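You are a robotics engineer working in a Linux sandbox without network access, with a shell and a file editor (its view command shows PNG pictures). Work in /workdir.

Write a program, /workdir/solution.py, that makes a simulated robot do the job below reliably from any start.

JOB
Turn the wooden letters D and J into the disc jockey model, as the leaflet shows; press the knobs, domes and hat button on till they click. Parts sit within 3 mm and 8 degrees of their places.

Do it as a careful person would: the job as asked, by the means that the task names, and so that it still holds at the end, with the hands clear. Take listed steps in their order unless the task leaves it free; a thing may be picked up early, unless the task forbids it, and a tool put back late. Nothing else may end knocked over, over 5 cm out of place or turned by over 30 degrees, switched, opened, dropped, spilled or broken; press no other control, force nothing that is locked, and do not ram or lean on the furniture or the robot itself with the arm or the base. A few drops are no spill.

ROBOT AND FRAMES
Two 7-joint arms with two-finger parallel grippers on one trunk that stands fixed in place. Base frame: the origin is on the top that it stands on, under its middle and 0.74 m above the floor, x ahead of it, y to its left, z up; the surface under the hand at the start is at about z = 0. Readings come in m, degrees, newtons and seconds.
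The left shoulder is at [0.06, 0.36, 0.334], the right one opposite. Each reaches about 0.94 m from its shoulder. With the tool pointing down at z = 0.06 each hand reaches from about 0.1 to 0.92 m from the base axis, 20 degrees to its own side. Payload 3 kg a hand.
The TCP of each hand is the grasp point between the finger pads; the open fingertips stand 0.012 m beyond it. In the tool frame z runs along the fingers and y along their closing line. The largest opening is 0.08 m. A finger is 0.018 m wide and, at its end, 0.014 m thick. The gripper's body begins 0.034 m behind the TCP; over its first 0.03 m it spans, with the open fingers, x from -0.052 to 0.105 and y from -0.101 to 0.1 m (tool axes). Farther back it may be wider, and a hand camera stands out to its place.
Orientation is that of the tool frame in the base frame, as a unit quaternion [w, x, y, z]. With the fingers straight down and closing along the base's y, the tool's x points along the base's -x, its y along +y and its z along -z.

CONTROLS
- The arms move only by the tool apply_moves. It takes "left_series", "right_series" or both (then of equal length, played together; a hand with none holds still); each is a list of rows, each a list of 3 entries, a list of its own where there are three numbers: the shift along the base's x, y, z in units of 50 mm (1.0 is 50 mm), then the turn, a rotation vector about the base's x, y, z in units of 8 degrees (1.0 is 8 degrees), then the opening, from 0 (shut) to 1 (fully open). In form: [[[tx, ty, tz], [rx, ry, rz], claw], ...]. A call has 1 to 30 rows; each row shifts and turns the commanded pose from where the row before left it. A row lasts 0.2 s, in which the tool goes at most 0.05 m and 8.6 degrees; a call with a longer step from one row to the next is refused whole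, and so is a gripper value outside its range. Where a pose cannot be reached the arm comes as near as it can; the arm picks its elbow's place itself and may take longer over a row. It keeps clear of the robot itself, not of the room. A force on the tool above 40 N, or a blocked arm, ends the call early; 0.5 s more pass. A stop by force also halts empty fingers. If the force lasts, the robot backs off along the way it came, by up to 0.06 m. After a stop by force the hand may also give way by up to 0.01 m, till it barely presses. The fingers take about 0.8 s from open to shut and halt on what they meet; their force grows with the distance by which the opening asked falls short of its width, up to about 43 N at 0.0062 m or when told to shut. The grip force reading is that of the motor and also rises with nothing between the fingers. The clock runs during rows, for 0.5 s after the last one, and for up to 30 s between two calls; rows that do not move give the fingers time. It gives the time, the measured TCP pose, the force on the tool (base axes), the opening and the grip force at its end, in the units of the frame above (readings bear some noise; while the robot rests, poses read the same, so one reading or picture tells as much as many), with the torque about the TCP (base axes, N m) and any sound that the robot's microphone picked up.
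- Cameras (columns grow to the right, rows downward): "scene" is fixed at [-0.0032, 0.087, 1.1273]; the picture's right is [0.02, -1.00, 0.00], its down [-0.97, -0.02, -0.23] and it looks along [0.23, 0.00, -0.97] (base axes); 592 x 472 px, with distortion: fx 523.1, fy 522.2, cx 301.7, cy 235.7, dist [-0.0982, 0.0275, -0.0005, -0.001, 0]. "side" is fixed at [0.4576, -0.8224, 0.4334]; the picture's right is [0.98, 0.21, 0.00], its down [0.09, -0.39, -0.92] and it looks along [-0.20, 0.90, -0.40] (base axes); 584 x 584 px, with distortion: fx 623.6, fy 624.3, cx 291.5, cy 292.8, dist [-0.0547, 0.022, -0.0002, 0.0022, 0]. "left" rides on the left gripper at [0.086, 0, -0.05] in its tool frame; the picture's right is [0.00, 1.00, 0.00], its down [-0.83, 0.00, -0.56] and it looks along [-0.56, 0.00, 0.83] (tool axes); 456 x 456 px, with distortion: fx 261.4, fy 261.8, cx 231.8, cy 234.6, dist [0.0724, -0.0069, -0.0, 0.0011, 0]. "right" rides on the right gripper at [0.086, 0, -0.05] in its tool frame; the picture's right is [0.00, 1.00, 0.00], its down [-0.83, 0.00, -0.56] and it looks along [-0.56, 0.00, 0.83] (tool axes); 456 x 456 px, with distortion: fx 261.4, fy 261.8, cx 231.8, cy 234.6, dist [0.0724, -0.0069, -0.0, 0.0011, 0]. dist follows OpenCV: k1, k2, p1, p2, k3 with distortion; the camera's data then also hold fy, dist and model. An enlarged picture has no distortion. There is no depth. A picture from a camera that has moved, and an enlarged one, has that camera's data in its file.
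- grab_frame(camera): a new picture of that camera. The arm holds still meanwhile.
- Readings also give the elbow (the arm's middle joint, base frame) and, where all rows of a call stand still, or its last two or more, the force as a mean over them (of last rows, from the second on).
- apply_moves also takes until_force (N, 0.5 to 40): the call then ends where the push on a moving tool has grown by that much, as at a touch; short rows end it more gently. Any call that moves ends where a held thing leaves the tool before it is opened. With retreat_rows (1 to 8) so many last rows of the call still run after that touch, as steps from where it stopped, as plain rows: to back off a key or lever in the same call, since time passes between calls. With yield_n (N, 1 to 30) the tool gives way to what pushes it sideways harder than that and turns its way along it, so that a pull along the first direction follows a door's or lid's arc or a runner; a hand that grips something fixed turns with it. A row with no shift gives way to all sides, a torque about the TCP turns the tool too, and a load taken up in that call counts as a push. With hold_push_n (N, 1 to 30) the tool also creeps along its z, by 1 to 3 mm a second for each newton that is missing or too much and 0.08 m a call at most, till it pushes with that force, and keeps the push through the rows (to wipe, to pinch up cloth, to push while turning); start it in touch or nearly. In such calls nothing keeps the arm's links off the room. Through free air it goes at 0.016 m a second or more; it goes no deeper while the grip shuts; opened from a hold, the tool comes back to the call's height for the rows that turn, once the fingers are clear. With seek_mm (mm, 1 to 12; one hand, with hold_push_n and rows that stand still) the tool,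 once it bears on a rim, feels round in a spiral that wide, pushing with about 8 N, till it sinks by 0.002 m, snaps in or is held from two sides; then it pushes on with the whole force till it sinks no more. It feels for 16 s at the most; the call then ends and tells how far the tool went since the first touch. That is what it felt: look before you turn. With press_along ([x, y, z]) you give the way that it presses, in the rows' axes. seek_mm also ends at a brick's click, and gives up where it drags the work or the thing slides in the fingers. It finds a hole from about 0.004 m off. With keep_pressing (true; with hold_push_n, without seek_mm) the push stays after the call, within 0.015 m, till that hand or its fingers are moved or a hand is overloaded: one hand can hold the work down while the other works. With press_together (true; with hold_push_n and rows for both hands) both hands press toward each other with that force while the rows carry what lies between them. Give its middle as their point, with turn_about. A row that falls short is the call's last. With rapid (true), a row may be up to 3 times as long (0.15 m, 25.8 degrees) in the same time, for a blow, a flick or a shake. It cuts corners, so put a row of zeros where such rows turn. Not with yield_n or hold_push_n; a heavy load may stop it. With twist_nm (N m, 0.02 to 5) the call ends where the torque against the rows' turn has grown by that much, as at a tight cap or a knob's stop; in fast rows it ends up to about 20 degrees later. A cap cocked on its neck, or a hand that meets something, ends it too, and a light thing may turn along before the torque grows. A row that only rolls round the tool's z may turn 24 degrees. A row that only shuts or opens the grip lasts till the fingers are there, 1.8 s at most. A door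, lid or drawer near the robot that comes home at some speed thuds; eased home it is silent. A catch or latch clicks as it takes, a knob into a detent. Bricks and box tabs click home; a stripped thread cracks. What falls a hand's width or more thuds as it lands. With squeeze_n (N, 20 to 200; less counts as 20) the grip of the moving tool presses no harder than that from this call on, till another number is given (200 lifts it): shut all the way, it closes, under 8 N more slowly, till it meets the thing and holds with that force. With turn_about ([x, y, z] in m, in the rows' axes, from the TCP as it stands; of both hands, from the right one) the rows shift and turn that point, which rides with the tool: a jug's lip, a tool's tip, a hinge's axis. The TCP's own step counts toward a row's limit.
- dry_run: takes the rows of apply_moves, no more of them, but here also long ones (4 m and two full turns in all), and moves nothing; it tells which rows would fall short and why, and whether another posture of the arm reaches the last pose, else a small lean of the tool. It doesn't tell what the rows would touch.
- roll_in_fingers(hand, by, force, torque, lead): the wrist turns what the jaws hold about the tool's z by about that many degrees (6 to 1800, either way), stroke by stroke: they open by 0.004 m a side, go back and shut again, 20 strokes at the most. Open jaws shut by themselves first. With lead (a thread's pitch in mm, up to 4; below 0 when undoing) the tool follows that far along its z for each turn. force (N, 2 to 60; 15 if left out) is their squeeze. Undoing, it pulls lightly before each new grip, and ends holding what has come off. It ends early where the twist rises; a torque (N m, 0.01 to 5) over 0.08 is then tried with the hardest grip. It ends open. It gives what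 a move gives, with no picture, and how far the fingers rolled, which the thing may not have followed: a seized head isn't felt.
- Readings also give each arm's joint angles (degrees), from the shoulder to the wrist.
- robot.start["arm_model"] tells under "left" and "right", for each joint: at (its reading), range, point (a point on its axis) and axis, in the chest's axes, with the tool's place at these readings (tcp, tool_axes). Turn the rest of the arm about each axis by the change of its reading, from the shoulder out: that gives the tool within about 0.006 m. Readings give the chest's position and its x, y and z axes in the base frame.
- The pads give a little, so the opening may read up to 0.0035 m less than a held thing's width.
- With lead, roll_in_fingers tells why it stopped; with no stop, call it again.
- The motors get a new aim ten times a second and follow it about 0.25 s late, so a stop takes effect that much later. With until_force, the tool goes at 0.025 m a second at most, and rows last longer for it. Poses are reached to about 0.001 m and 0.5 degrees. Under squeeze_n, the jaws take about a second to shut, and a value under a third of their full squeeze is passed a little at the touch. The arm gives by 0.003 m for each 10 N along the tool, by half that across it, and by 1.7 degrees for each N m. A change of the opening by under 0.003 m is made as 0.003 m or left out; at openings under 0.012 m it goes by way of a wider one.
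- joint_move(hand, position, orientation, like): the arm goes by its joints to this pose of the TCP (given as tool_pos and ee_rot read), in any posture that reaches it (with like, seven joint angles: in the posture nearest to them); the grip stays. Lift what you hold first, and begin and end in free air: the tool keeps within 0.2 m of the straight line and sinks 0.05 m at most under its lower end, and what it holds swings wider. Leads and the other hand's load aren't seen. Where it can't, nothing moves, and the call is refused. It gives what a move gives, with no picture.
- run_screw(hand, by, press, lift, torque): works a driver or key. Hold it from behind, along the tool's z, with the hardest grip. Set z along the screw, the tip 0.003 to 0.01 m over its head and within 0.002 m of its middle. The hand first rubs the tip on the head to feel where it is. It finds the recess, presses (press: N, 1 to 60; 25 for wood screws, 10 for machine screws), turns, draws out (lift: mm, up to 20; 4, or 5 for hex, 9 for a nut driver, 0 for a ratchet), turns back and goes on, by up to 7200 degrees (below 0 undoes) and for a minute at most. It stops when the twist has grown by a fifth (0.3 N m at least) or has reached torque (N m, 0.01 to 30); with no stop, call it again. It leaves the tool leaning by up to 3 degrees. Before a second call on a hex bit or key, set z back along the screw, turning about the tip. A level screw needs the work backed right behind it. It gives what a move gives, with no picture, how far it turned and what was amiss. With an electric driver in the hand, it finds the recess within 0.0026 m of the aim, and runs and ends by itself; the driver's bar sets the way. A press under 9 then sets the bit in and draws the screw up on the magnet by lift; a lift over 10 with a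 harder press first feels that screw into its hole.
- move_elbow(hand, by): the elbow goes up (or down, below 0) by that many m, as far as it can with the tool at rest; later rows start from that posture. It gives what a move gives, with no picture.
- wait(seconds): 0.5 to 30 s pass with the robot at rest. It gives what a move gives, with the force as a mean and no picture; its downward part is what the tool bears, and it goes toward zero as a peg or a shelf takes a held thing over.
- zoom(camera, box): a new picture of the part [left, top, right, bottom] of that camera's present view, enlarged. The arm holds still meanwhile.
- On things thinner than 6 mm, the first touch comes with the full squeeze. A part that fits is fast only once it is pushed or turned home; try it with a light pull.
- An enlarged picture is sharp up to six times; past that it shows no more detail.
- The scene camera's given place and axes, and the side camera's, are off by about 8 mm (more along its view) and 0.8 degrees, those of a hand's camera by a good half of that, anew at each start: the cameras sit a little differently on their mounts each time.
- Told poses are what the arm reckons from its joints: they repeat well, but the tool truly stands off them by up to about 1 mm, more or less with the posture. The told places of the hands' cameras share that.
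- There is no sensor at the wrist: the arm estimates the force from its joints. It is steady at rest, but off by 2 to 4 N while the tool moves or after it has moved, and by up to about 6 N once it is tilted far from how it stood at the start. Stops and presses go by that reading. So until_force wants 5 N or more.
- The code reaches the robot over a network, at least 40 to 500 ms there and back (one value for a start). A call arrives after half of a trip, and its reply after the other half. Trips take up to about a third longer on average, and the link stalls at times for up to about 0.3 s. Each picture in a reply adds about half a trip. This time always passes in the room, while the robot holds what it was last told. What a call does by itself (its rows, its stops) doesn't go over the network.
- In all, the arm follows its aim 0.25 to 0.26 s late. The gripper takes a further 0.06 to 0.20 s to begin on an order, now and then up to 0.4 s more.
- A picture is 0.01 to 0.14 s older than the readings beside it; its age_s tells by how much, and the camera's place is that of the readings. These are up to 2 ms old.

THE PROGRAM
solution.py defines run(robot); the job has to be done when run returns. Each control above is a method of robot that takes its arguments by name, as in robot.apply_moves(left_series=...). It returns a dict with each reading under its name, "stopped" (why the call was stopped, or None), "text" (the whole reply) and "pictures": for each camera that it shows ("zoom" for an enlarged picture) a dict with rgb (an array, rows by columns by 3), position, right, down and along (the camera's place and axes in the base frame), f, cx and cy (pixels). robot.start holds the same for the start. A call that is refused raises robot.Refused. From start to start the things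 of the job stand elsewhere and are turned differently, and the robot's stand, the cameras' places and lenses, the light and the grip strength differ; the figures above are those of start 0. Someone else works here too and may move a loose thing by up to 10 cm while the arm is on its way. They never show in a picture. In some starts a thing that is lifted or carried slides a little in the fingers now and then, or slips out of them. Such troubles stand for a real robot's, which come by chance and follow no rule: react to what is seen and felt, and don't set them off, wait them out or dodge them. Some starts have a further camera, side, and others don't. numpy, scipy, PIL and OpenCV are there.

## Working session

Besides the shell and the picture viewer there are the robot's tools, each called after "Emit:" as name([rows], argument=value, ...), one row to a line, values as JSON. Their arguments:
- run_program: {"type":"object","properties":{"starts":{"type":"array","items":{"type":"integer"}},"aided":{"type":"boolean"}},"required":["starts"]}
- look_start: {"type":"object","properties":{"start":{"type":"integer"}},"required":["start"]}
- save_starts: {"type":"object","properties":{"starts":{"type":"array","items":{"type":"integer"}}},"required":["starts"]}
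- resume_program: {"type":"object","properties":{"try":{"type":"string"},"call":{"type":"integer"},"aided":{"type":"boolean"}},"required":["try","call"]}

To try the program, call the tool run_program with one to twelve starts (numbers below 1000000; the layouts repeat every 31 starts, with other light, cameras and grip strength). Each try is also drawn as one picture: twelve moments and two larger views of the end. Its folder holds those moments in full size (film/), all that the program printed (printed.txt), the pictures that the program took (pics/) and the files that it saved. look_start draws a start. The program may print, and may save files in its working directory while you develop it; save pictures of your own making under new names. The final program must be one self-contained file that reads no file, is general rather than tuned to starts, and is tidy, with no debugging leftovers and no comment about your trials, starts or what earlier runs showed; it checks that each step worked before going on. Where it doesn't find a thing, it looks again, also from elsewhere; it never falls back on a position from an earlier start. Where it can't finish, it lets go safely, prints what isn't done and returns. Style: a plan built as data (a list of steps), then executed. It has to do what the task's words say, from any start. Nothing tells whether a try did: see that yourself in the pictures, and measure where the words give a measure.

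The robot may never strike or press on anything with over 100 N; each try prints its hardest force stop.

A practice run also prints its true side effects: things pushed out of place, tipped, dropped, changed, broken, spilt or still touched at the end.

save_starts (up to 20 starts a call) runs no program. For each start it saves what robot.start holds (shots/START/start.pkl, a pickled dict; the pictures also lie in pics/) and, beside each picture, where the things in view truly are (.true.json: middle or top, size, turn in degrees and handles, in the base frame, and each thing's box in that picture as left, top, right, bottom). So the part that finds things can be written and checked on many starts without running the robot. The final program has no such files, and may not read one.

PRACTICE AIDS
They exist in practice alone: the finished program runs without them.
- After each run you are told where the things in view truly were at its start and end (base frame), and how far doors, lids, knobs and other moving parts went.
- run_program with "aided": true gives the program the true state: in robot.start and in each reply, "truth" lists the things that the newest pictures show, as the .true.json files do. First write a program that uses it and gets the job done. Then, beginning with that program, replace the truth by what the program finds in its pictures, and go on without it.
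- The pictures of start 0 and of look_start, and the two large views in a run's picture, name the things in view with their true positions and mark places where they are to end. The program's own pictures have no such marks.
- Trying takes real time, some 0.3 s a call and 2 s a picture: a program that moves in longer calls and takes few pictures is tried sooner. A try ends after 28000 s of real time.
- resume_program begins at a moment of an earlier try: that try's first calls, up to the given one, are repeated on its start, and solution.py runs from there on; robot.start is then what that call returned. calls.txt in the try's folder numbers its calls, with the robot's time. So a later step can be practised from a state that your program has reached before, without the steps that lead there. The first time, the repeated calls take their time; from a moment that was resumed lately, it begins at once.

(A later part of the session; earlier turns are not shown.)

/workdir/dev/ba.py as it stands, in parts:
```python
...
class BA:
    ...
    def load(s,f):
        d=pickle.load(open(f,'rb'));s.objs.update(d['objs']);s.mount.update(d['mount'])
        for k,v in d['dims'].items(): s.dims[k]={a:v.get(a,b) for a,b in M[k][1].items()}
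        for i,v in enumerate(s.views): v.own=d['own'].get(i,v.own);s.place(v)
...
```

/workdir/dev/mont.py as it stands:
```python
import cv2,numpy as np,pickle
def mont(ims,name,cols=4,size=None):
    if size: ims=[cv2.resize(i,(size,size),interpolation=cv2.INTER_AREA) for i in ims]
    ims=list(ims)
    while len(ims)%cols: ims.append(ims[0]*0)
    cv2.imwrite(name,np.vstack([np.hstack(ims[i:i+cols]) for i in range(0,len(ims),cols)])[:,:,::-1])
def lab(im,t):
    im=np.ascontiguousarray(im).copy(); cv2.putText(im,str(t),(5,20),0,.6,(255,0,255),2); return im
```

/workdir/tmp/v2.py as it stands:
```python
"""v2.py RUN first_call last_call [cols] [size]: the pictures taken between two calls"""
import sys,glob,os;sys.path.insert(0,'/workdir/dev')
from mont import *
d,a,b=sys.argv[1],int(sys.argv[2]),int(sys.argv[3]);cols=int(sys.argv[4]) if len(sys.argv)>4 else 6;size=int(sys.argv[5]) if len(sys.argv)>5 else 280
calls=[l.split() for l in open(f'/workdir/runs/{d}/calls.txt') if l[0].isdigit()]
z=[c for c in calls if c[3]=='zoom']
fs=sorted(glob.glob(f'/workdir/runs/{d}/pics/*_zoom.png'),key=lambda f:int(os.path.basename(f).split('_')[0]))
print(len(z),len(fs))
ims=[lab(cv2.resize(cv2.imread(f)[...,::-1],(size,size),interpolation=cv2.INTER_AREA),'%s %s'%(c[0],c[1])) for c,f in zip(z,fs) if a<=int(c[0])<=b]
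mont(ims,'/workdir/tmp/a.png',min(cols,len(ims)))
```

View /workdir/tmp/a.png

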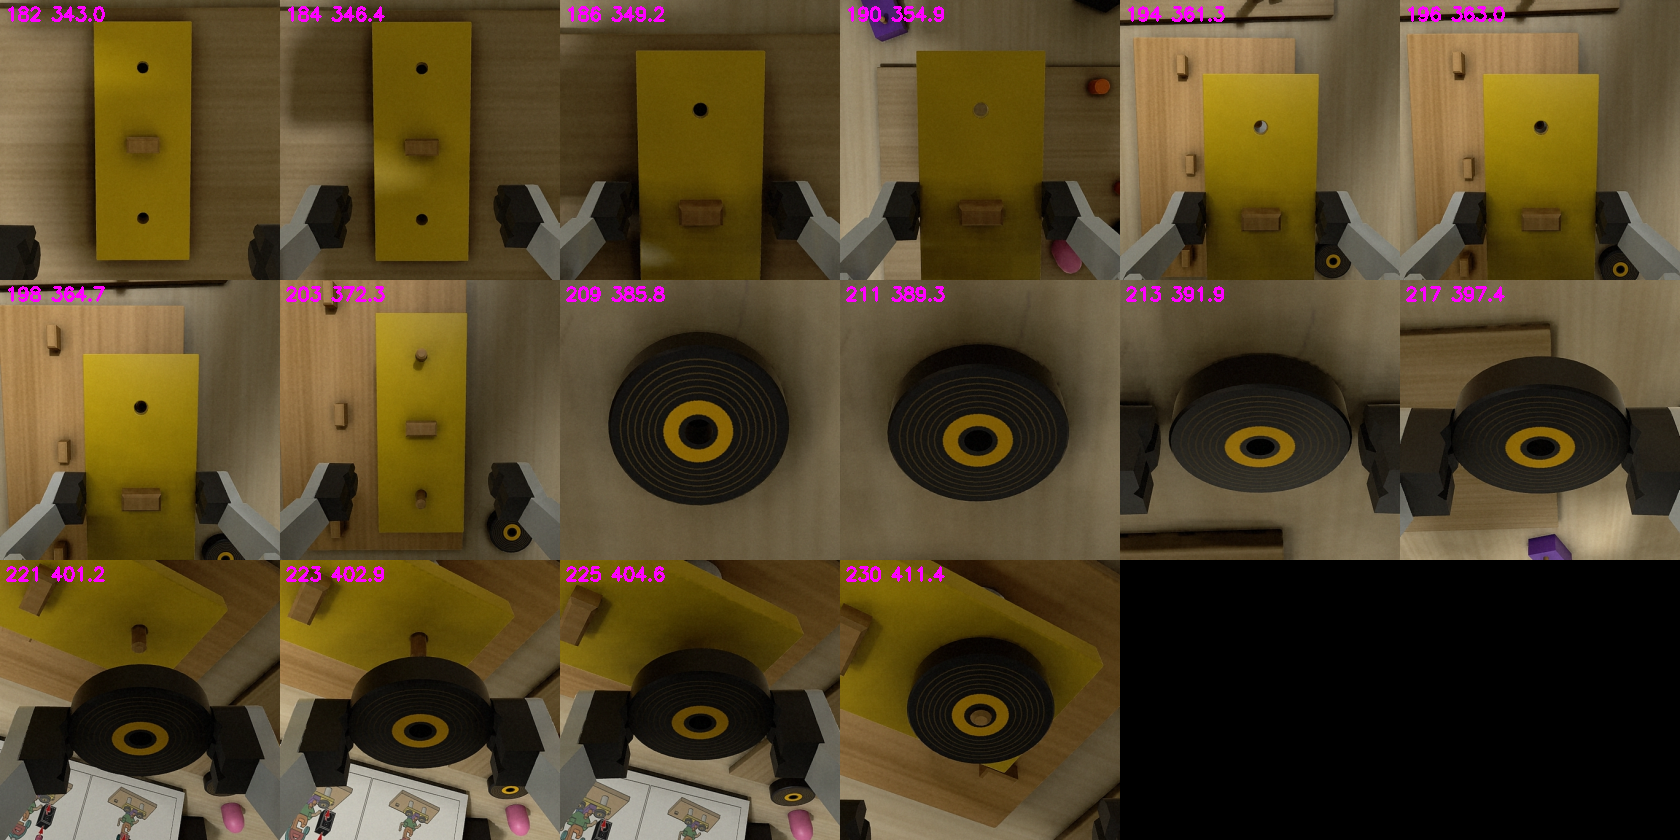

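```bash
cd /workdir; python tmp/v2.py 040_start339 231 345 8 210
```

```text
254 254
```

View /workdir/tmp/a.png

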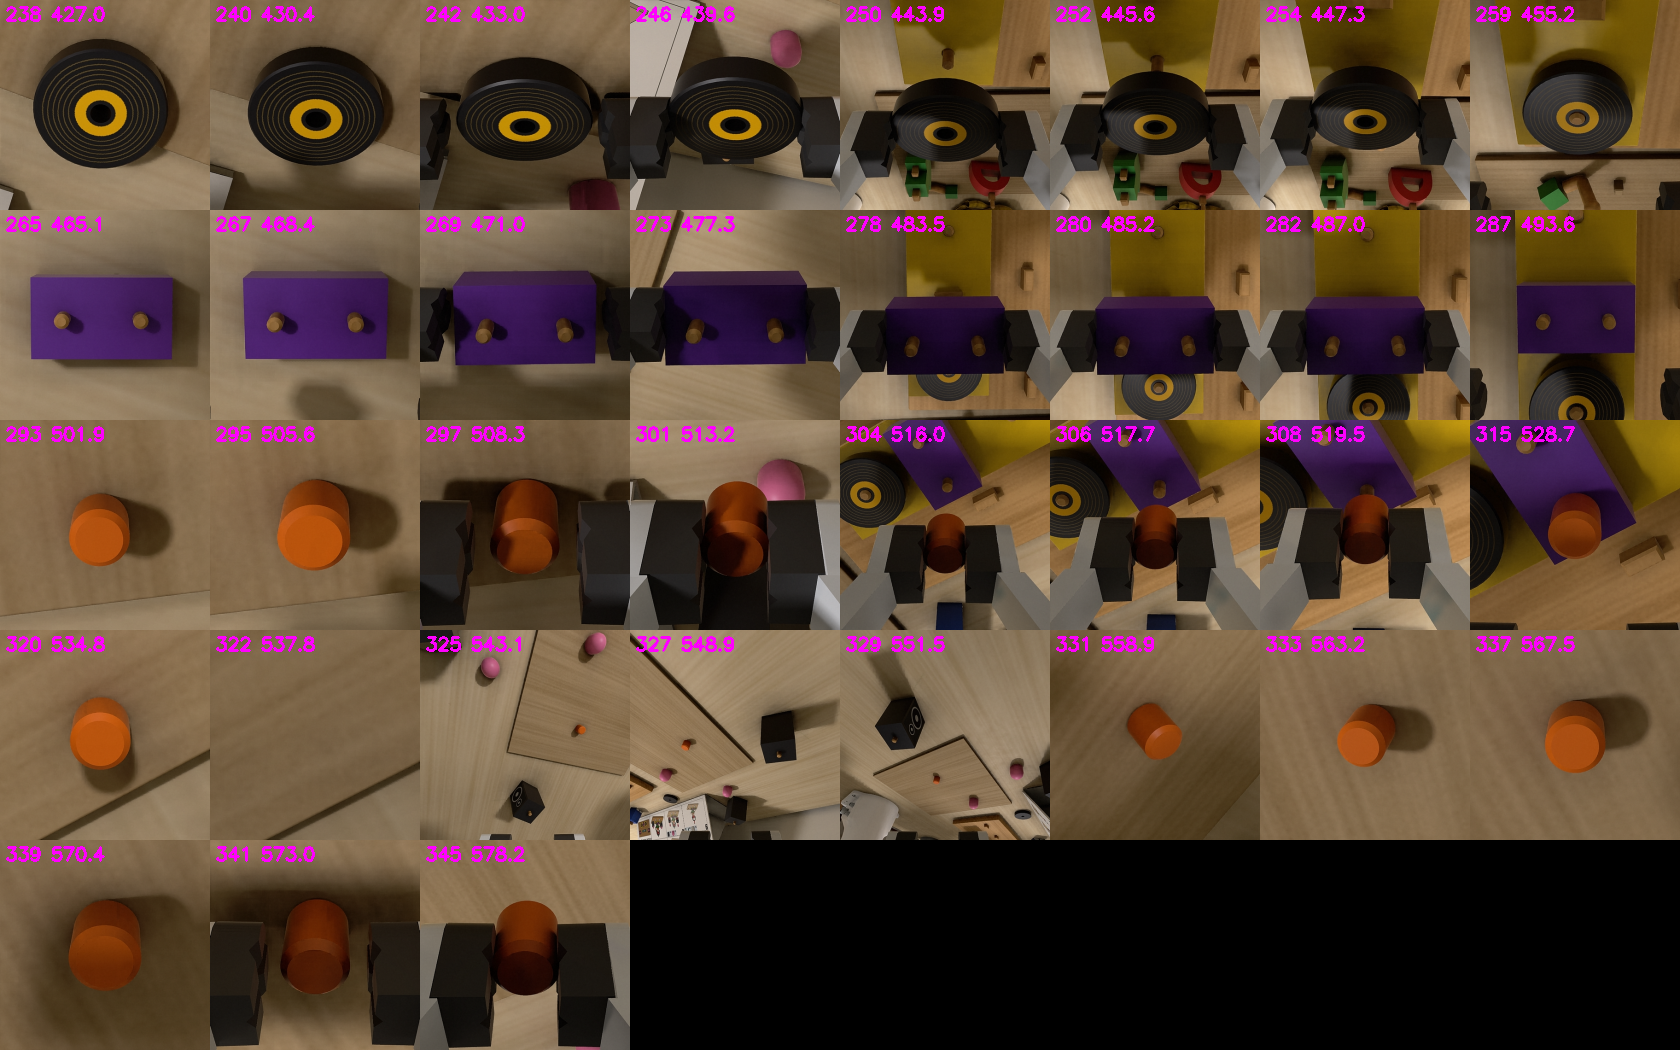

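```bash
cd /workdir; sed -n 228,280p runs/040_start339/calls.txt | cut -c1-200 | tr '\n' ';'; ls runs/040_start339 runs/040_start339/film; python - <<'E'
import json,glob,numpy as np
fs=sorted(glob.glob('runs/040_start339/pics/*_zoom.json'))
calls=[l.split() for l in open('runs/040_start339/calls.txt') if l.split()[-1]=='zoom']
for f,c in zip(fs,calls):
    if 205<int(c[0])<290:
        d=json.load(open(f)); print(c[0],c[1],f[-13:],{k:(np.round(v,3).tolist() if k in('position','along') else v) for k,v in d.items() if k in('position','along','camera','name')})
print(d.keys())
E
```

```text
228 409.2 s apply_moves;229 411.2 s apply_moves;230 411.4 s zoom;231 412.4 s apply_moves;232 415.1 s apply_moves;233 418.6 s joint_move;234 422.0 s joint_move;235 424.7 s joint_move;236 426.7 s joint_move;237 426.8 s dry_run;238 427.0 s zoom;239 430.2 s apply_moves;240 430.4 s zoom;241 432.8 s apply_moves;242 433.0 s zoom;243 434.9 s apply_moves;244 436.0 s apply_moves;245 439.4 s apply_moves;246 439.6 s zoom;247 441.8 s joint_move;248 443.5 s joint_move;249 443.7 s dry_run;250 443.9 s zoom;251 445.4 s apply_moves;252 445.6 s zoom;253 447.1 s apply_moves;254 447.3 s zoom;255 448.5 s apply_moves;256 450.8 s apply_moves;257 453.0 s apply_moves;258 455.1 s apply_moves;259 455.2 s zoom;260 456.2 s apply_moves;261 460.0 s apply_moves;262 462.4 s joint_move;263 464.7 s joint_move;264 464.9 s dry_run;265 465.1 s zoom;266 468.3 s apply_moves;267 468.4 s zoom;268 470.9 s apply_moves;269 471.0 s zoom;270 472.8 s apply_moves;271 473.9 s apply_moves;272 477.1 s apply_moves;273 477.3 s zoom;274 479.8 s joint_move;275 481.9 s joint_move;276 483.2 s joint_move;277 483.3 s dry_run;278 483.5 s zoom;279 485.1 s apply_moves;280 485.2 s zoom;runs/040_start339:
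calls.txt
film
film.png
pics
printed.txt
solution.py

runs/040_start339/film:
00_0s.png
01_38s.png
02_71s.png
03_116s.png
04_216s.png
05_316s.png
06_403s.png
07_559s.png
08_771s.png
09_998s.png
10_1107s.png
11_1261s.png
209 385.8 240_zoom.json {'position': [0.203, 0.092, 0.166], 'along': [0.031, 0.564, -0.826]}
211 389.3 242_zoom.json {'position': [0.205, 0.092, 0.105], 'along': [0.031, 0.563, -0.826]}
213 391.9 244_zoom.json {'position': [0.204, 0.092, 0.065], 'along': [0.03, 0.563, -0.826]}
217 397.4 248_zoom.json {'position': [0.204, 0.092, 0.176], 'along': [0.032, 0.557, -0.83]}
221 401.2 252_zoom.json {'position': [0.218, 0.062, 0.172], 'along': [0.496, 0.279, -0.822]}
223 402.9 254_zoom.json {'position': [0.219, 0.064, 0.162], 'along': [0.498, 0.274, -0.822]}
225 404.6 257_zoom.json {'position': [0.218, 0.064, 0.148], 'along': [0.498, 0.275, -0.822]}
230 411.4 262_zoom.json {'position': [0.217, 0.063, 0.172], 'along': [0.505, 0.277, -0.818]}
238 427.0 271_zoom.json {'position': [0.386, 0.272, 0.171], 'along': [0.515, 0.222, -0.828]}
240 430.4 273_zoom.json {'position': [0.388, 0.271, 0.111], 'along': [0.514, 0.222, -0.828]}
242 433.0 275_zoom.json {'position': [0.387, 0.27, 0.071], 'along': [0.521, 0.223, -0.824]}
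246 439.6 279_zoom.json {'position': [0.387, 0.27, 0.182], 'along': [0.523, 0.213, -0.825]}
250 443.9 283_zoom.json {'position': [0.296, 0.106, 0.171], 'along': [-0.018, -0.576, -0.817]}
252 445.6 285_zoom.json {'position': [0.296, 0.106, 0.16], 'along': [-0.018, -0.577, -0.817]}
254 447.3 288_zoom.json {'position': [0.294, 0.106, 0.148], 'along': [-0.013, -0.576, -0.817]}
259 455.2 293_zoom.json {'position': [0.295, 0.106, 0.172], 'along': [-0.013, -0.576, -0.818]}
265 465.1 299_zoom.json {'position': [0.185, 0.523, 0.199], 'along': [0.069, 0.025, -0.997]}
267 468.4 301_zoom.json {'position': [0.177, 0.519, 0.137], 'along': [0.135, 0.05, -0.99]}
269 471.0 304_zoom.json {'position': [0.166, 0.515, 0.106], 'along': [0.073, 0.031, -0.997]}
273 477.3 308_zoom.json {'position': [0.166, 0.516, 0.215], 'along': [0.073, 0.031, -0.997]}
278 483.5 313_zoom.json {'position': [0.294, 0.113, 0.212], 'along': [0.002, -0.08, -0.997]}
280 485.2 315_zoom.json {'position': [0.295, 0.112, 0.198], 'along': [0.0, -0.079, -0.997]}
282 487.0 317_zoom.json {'position': [0.295, 0.113, 0.185], 'along': [0.0, -0.079, -0.997]}
287 493.6 322_zoom.json {'position': [0.295, 0.092, 0.208], 'along': [0.0, -0.078, -0.997]}
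dict_keys(['position', 'right', 'down', 'along', 'f', 'cx', 'cy', 'age_s'])
```

```bash
cd /workdir; cat src/60_hand.py
```

```text
# ----------------------------------------------------------------------------
# A hand with its arm and its camera
# ----------------------------------------------------------------------------

ROW_TIME, ROW_SHIFT, ROW_TURN, MAX_ROWS = 0.2, 0.05, 8 * DEG, 30
TOOL_DOWN = np.diag([-1.0, 1.0, -1.0])
GUARD_FORCE = 10
PAD_GIVE = 0.0042


class Setback(Exception):
    """Something didn't go as planned; the step may be tried again."""


class NoWay(Setback):
    """A setback that casts no doubt on where things are."""


class Hand:
    def __init__(self, cell, side):
        start = cell.robot.start
        self.cell, self.side = cell, side
        self.chain = Chain(side, start)
        self.camera = Camera()
        self.optics = start['pictures'][side]
        self.asked_opening = start[f'{side}_gripper_width']
        self.load = None     # the part between the fingers as last seen, with its pose in the tool frame
        self.gripped = None  # the same as it was gripped, or as it came to rest after a slide
        self.load_width, self.load_in_doubt = 0.0, False
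        self.misfits = 0     # how often the load was brought to its peg
        self.refused = 0     # how many joint moves in a row the controller has turned down
        self.parked = self.calibrated = False
        self.lane = None     # the lane that was entered last
        self.trail = []      # the poses by which the hand gets back into free air, the last one first
        self.shunned = []    # tool poses at which something went wrong
        self.offsets = []    # of the camera's told place from the tool's, in the base frame
        height = (self.optics['position'] - carry(self.told_pose, CAMERA_MOUNT[:3, 3]))[2]
        self.inset = height / self.optics['along'][2] if abs(height) > 0.7 * MM else 0  # the same, along its view
        self.drift = np.eye(4)  # from the tool's pose as read to its pose as the last picture gives it

    def reading(self, name):
        return np.array(self.cell.reply[f'{self.side}_{name}'], float)

    @property
    def other(self):
        return next(hand for hand in self.cell.hands if hand is not self)

    @property
    def q(self):
        return self.chain.from_reading(self.reading('joint angles'))

    @property
    def pose(self):
        return self.told_pose @ self.drift

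    @property
    def told_pose(self):
        return frame(Rotation.from_quat(np.roll(self.reading('ee_rot'), -1)).as_matrix(), self.reading('tool_pos'))

    @property
    def opening(self):
        return float(self.reading('gripper_width'))

    def balls(self, q=None):
        return np.c_[self.chain.balls(self.chain.links(self.q if q is None else q)), BALL_RADIUS]

    def riding_balls(self):
        """Balls in the tool frame round the fingers and what they hold."""
        return np.vstack([finger_balls(self.opening)] + ([load_balls(self.load)] if self.load else []))

    def fingers(self, pose):
        return finger_bodies(pose, self.opening)

    # -- seeing

    def snap(self, box):
        """An enlarged picture, placed in the same frame as the arm's own readings."""
        picture = dict(self.cell.call('zoom', camera=self.side, box=[float(b) for b in box])['pictures']['zoom'])
        picture['position'] = picture['position'] - self.inset * np.array(picture['along'])
        if len(self.offsets) < 24:
            self.offsets.append(picture['position'] - carry(self.told_pose, CAMERA_MOUNT[:3, 3]))
        picture['position'] = picture['position'] - np.mean(self.offsets, 0)
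        view = View(picture, self.camera, balls=np.vstack([self.balls()[BALL_LINK < 5], self.other.balls()]))
        self.drift = inverse(self.told_pose) @ view.tool
        view.riders = self.fingers(view.tool) + self.other.fingers(self.other.pose) + [Body(HAND_BLOCKS, self.other.pose)]
        view.riders += [hand.load.moved(hand.pose) for hand in (self.other, self) if hand.load]
        return view

    def zoom_on(self, points, margin):
        """A picture of points with a margin round them."""
        local = carry(inverse(self.pose @ CAMERA_MOUNT @ self.camera.correction), points)
        flat = local[:, :2] / np.maximum(local[:, 2:], 0.02)
        flat *= 1 + self.optics['dist'][0] * np.minimum(np.sum(flat ** 2, 1, keepdims=True), 2)
        size = min(self.optics['rgb'].shape[:2])
        pixels = np.clip(flat * self.optics['f'] + [self.optics['cx'], self.optics['cy']], 0, size)
        half = np.ptp(pixels, axis=0).max() / 2 + margin * self.optics['f'] / max(np.median(local[:, 2]), 0.05)
        half = np.clip(half, size / 12, size / 2)
        middle = np.clip((pixels.min(0) + pixels.max(0)) / 2, half, size - half)
        return self.snap([*(middle - half), *(middle + half)])

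    def tiles(self, count):
        step = min(self.optics['rgb'].shape[:2]) / count
        return [self.snap(np.array([i, j, i + 1, j + 1]) * step) for i in range(count) for j in range(count)]

    def calibrate(self):
        """Finds how the camera sits on the hand from the fingers, at two openings."""
        sightings = []
        for opening in (0.02, MAX_OPENING):
            self.grip(opening)
            for index, finger in enumerate(self.fingers(self.pose)):
                view = self.zoom_on(carry(finger.pose, [[0, 0.007, 0]]), 0.023)
                sightings.append((view, self.fingers(view.tool)))
                view.riders = []
        fits = []
        for depth in (0, -9 * MM, 9 * MM):
            self.camera.correction = frame(pos=depth * Z)
            for reaches in ((9, 6, 4, 2.5), (3, 1.5, 0.8, 0.4, 0.4)):
                fit = fit_edges(sightings, prior=spread(0.05, 0.01), reaches=reaches, wobble=0.05, blur=0.25, learn=True)
                self.camera.correction = fit.lesson[0]
            fits.append(fit)
        fit = max(fits, key=lambda fit: fit.share)
        self.camera.correction, self.camera.covariance = fit.lesson[0], fit.lesson[1] * 2
        whites = []
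        for view, fingers in sightings:
            pixels = np.argwhere(np.ones(view.size // 8)) * 8
            for finger in fingers:
                _, normals, colours = trace_body(finger, view.eye, view.rays(pixels))
                facing = (colours == WHITE) & (normals @ finger.pose[:3, :3].T @ view.tool[:3, 0] > 0.7)
                whites.append(view.raw[tuple(pixels[facing].T[::-1])] + 1.0)
        whites = np.vstack(whites)
        self.camera.gain = np.float32(np.median(whites.mean(1, keepdims=True) / whites, 0).clip(0.85, 1.18))
        self.calibrated = True

    # -- moving

    def rows(self, shift, rotation, count):
        claw = float(np.clip(self.asked_opening / MAX_OPENING, 0, 1))
        return [[(shift / count / ROW_SHIFT).tolist(), (rotation / count / ROW_TURN).tolist(), claw]] * count

    def command(self, name, **arguments):
        """Moves the arm, and notices if its load has gone."""
        self.parked, self.cell.active = False, self
        reply = self.cell.call(name, **arguments)
        if reply['stopped'] and arguments.get('until_force') not in (5, 9, 18, 31): say('   stopped', self.side, reply['stopped'], self.pose[:3, 3].round(3), self.reading('contact_force'), self.q.round(2))  #D
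        if self.load and self.opening < self.load_width - PAD_GIVE:
            self.load = None
            raise Setback(f'a part has slipped out of the {self.side} hand')
        return reply

    def play(self, rows, **options):
        return self.command('apply_moves', **{f'{self.side}_series': rows}, **options)

    def grip(self, opening):
        self.asked_opening = min(opening, MAX_OPENING)
        return self.play(self.rows(np.zeros(3), np.zeros(3), 1))

    def glide(self, goal, speed=0.15, **options):
        """Moves the tool straight to a pose; gives the reason if the move was stopped."""
        shift, rotation = steps_between(self.pose, goal)
        count = max(1, int(np.ceil(max(norm(shift) / (speed * ROW_TIME), norm(rotation) / (0.8 * ROW_TURN)))))
        rows = self.rows(shift, rotation, count)
        for first in range(0, count, MAX_ROWS):
            stopped = self.play(rows[first:first + MAX_ROWS], **options)['stopped']
            if stopped:
                return stopped

    def creep(self, goal):
        """Moves slowly along a lane, where nothing should be in the way."""
        self.trail.append(self.pose)
        if self.glide(goal, 0.025, until_force=GUARD_FORCE) or gap(self.pose, goal)[0] > 3 * MM:
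            raise Setback(f'the {self.side} hand met something')

    def back_out(self):
        """Follows the trail into free air, gently at first."""
        stops = 0
        while self.trail and stops < 4:
            goal = self.trail[-1]
            distance = gap(self.pose, goal)[0]
            if distance > 15 * MM and (stops or len(self.trail) > 1):
                self.glide(between(self.pose, goal, 6 * MM / distance), 0.015)
            if self.glide(goal, 0.06 / (1 + stops)):
                stops += 1
            else:
                self.trail.pop()

    def can_follow(self, space, way):
        rows = [self.rows(*steps_between(a, b), 1)[0] for a, b in zip([self.pose] + way, way)]
        trial = self.cell.call('dry_run', **{f'{self.side}_series': rows})
        cost = follow_ways(self.chain, space, self.q[None], [way], 0.003)[1][0]
        if cost > 1 or 'every row is in reach' not in trial['text']: say('   dry', trial['text'], cost, self.q.round(2))  #D
        return np.isfinite(cost) and 'every row is in reach' in trial['text']

    def enter(self, lane):
        """Goes to the entry of a lane, in a posture from which the arm can follow it."""
        self.other.park(lane.part.centre)
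        self.lane, self.cell.active = lane, self
        space, tried = self.cell.space(self), []
        for q in lane.postures:
            if len(tried) < 5 and all(travel_of(q, other) > 0.12 for other in tried):
                tried.append(q)
                inward = [*lane.ways[0][::-1], lane.pose, *lane.ways[1]]
                if self.travel(space, q) and self.can_follow(space, inward):
                    return
        self.cell.refusals += 1
        raise NoWay(f'the {self.side} arm finds no way there')

    def postures(self, space, poses, costs, extra, samples=24):
        """Postures clear of everything that reach any of the poses, with the pose's index, the best first."""
        q, valid = self.chain.solve(poses, samples)
        valid &= self.chain.margin(q) > 6 * DEG
        which, q = np.nonzero(valid)[0], q[valid]
        order = np.argsort(np.asarray(costs)[which] + self.chain.awkwardness(q) + 0.3 * travel_of(q, self.q))[:3000]
        for batch in np.array_split(order, len(order) // 100 + 1):
            batch = batch[self.chain.unsteadiness(q[batch]) < 0]
            if len(batch):
                room, own = space.arm_gaps(self.chain, q[batch], extra)
                yield from ((q[i], which[i]) for i in batch[(room > 0.025) & (own > 0.04)])

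    def swing_to(self, q):
        """Goes to a posture by the joints; tells whether the controller agreed."""
        pose = self.chain.tool(q)
        try:
            reply = self.command('joint_move', hand=self.side, position=pose[:3, 3].tolist(),
                                 orientation=np.roll(Rotation.from_matrix(pose[:3, :3]).as_quat(), 1).tolist(),
                                 like=self.chain.to_reading(q))
        except self.cell.robot.Refused:
            self.refused += 1
            return False
        self.refused = 0
        if reply['stopped']:
            raise Setback(f'the {self.side} arm was stopped on its way: {reply["stopped"]}')
        return True

    def edge_to(self, space, q):
        """Goes most of the way to a posture by the joints and the rest by rows, which may pass nearer to the robot."""
        start = self.q
        for rest in (0.2, 0.45):
            near = q + (start - q) * min(1, rest / travel_of(start, q))
            if travel_of(start, near) < 0.01 or self.swing_to(near):
                way = list(self.chain.tool(np.linspace(near, q, 4)[1:]))
                return (travel_of(self.q, near) < 0.2 and self.can_follow(space, way)
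                        and not any(self.glide(pose, 0.08) for pose in way))
        return False

    def work_loose(self, space):
        """Leaves a posture from which the controller turns everything down, for an easier one close by."""
        start, riders = self.q, self.riding_balls()
        motions = self.cell.rng.normal([0, 0, 0.05, 0, 0, 0], [0.05, 0.05, 0.03, 0.3, 0.3, 0.3], (100, 6))
        q, fine = self.chain.follow(np.tile(start, (100, 1)), nudged(self.pose, motions, self.pose[:3, 3]))
        room, own = space.arm_gaps(self.chain, q, riders)
        usable = fine & (room > 0.03) & (travel_of(start, q) < 0.8)
        costs = self.chain.awkwardness(q) - 20 * np.minimum(own, 0.08)
        for goal in q[usable][np.argsort(costs[usable])[:8]]:
            if len(find_route(self.chain, space, start, goal, riders, self.cell.rng) or ()) == 1:
                way = list(self.chain.tool(np.linspace(start, goal, 5)[1:]))
                if self.swing_to(goal) or (self.can_follow(space, way) and not any(self.glide(pose, 0.08) for pose in way)):
                    break
        say('   worked loose', self.side, start.round(2), self.q.round(2))  #D
        self.refused = 0

    def travel(self, space, goal):
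        """Goes to a posture through free air; tells whether it got there."""
        if self.refused > 4:
            self.work_loose(space)
        route = find_route(self.chain, space, self.q, goal, self.riding_balls(), self.cell.rng)
        return route is not None and all(
            (self.swing_to(q) or self.edge_to(space, q)) and travel_of(self.q, q) < 0.45 for q in route)

    def go_to_any(self, poses, costs):
        """Goes to the best of several tool poses; gives its index, or None."""
        space, tried = self.cell.space(self), []
        for q, index in self.postures(space, poses, costs, self.riding_balls()):
            if all(travel_of(q, other) > 0.15 for other in tried):
                if self.travel(space, q):
                    return index
                tried.append(q)
                if len(tried) == 6:
                    break

    def rest_postures(self):
        """Folded high over the shoulder, outward ones first, then twisted ones; a load stays over the table."""
        outward = 1 if self.side == 'left' else -1
        return np.array([(outward * (heading - twist), lean, outward * twist, bend, 0, 92, roll)
                         for twist, lean, bend in ((0, -43, -129), (40, -25, -112), (75, -20, -105))
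                         for heading in range(15 if self.load else 75, -16, -15) for roll in (0, 90, -90)]) * DEG

    def headroom(self, q, work):
        """How far, as far as it matters, a posture keeps from the air over a place where the other hand works."""
        column = np.r_[work[:2], 0] + np.outer((0.25, 0.32, 0.39), UP)
        gaps = norm(self.chain.balls(self.chain.links(q))[..., None, :] - column) - BALL_RADIUS[:, None]
        return np.minimum(gaps.min((-1, -2)), 0.12)

    def rest_posture(self, work):
        cell = self.cell
        space = Space(cell.mounts + cell.furniture, cell.cloth, cell.corner - cell.doubt, np.array([[9.0, 0, 0, 0]]))
        q = self.rest_postures()
        room = np.minimum(space.arm_gaps(self.chain, q, self.riding_balls())[0], 0.035)
        return q[np.argmax(5 * room + self.headroom(q, work) - 0.003 * np.abs(q[:, 2]))]

    def park(self, work=X):
        """Takes the arm out of the way of the other, which is to work at a place."""
        goal = self.rest_posture(work)
        if not self.parked or self.headroom(self.q, work) < self.headroom(goal, work) - 0.02:
            if not any(self.travel(self.cell.space(self), goal) for _ in range(2)) and not self.parked:
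                poses = shifted(self.chain.tool(goal), self.cell.rng.normal(0, 0.03, (20, 3)))
                if self.go_to_any(poses, np.zeros(len(poses))) is None:
                    raise NoWay(f'the {self.side} arm finds no way to its rest')
            self.parked = True


def camera_poses(point, directions, distances, leans):
    """Tool poses from which the camera sees a point from the given directions, so many degrees off the tool's z."""
    poses, origins = [], []
    for index, direction in enumerate(directions):
        for lean in leans:
            upright_rot = rot_onto(turn(1, -lean * DEG) @ Z, -direction)
            rots = rot_of(np.outer(np.arange(12) * 30 * DEG, direction)) @ upright_rot
            for distance in distances:
                poses.append(frame(rots, point + distance * direction - rots @ CAMERA_MOUNT[:3, 3]))
                origins += [(index, distance)] * 12
    poses, origins = np.concatenate(poses), np.array(origins)
    return poses, origins[:, 0].astype(int), origins[:, 1]
```

```bash
cd /workdir; tail -32 runs/040_start339/calls.txt | tr '\n' ';'; python tmp/v2.py 040_start339 770 800 4 420; cat tmp/v2.py
```

```text
759 1206.3 s zoom;760 1207.8 s apply_moves;761 1208.0 s zoom;762 1209.2 s apply_moves;763 1211.0 s apply_moves;764 1212.7 s apply_moves;765 1213.8 s apply_moves;766 1215.8 s apply_moves;767 1216.0 s zoom;768 1217.0 s apply_moves;769 1219.2 s joint_move;770 1219.4 s zoom;771 1222.4 s joint_move;772 1222.6 s zoom;773 1227.7 s joint_move;774 1227.8 s zoom;775 1233.1 s joint_move;776 1234.9 s joint_move;777 1235.1 s zoom;778 1236.6 s joint_move;779 1239.8 s joint_move;780 1241.0 s joint_move;781 1241.2 s zoom;782 1245.5 s joint_move;783 1248.6 s joint_move;784 1248.8 s zoom;785 1250.5 s joint_move;786 1253.2 s joint_move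;787 1254.4 s joint_move;788 1254.6 s zoom;789 1258.1 s joint_move;790 1260.7 s joint_move;254 254
"""v2.py RUN first_call last_call [cols] [size]: the pictures taken between two calls"""
import sys,glob,os;sys.path.insert(0,'/workdir/dev')
from mont import *
d,a,b=sys.argv[1],int(sys.argv[2]),int(sys.argv[3]);cols=int(sys.argv[4]) if len(sys.argv)>4 else 6;size=int(sys.argv[5]) if len(sys.argv)>5 else 280
calls=[l.split() for l in open(f'/workdir/runs/{d}/calls.txt') if l[0].isdigit()]
z=[c for c in calls if c[3]=='zoom']
fs=sorted(glob.glob(f'/workdir/runs/{d}/pics/*_zoom.png'),key=lambda f:int(os.path.basename(f).split('_')[0]))
print(len(z),len(fs))
ims=[lab(cv2.resize(cv2.imread(f)[...,::-1],(size,size),interpolation=cv2.INTER_AREA),'%s %s'%(c[0],c[1])) for c,f in zip(z,fs) if a<=int(c[0])<=b]
mont(ims,'/workdir/tmp/a.png',min(cols,len(ims)))
```

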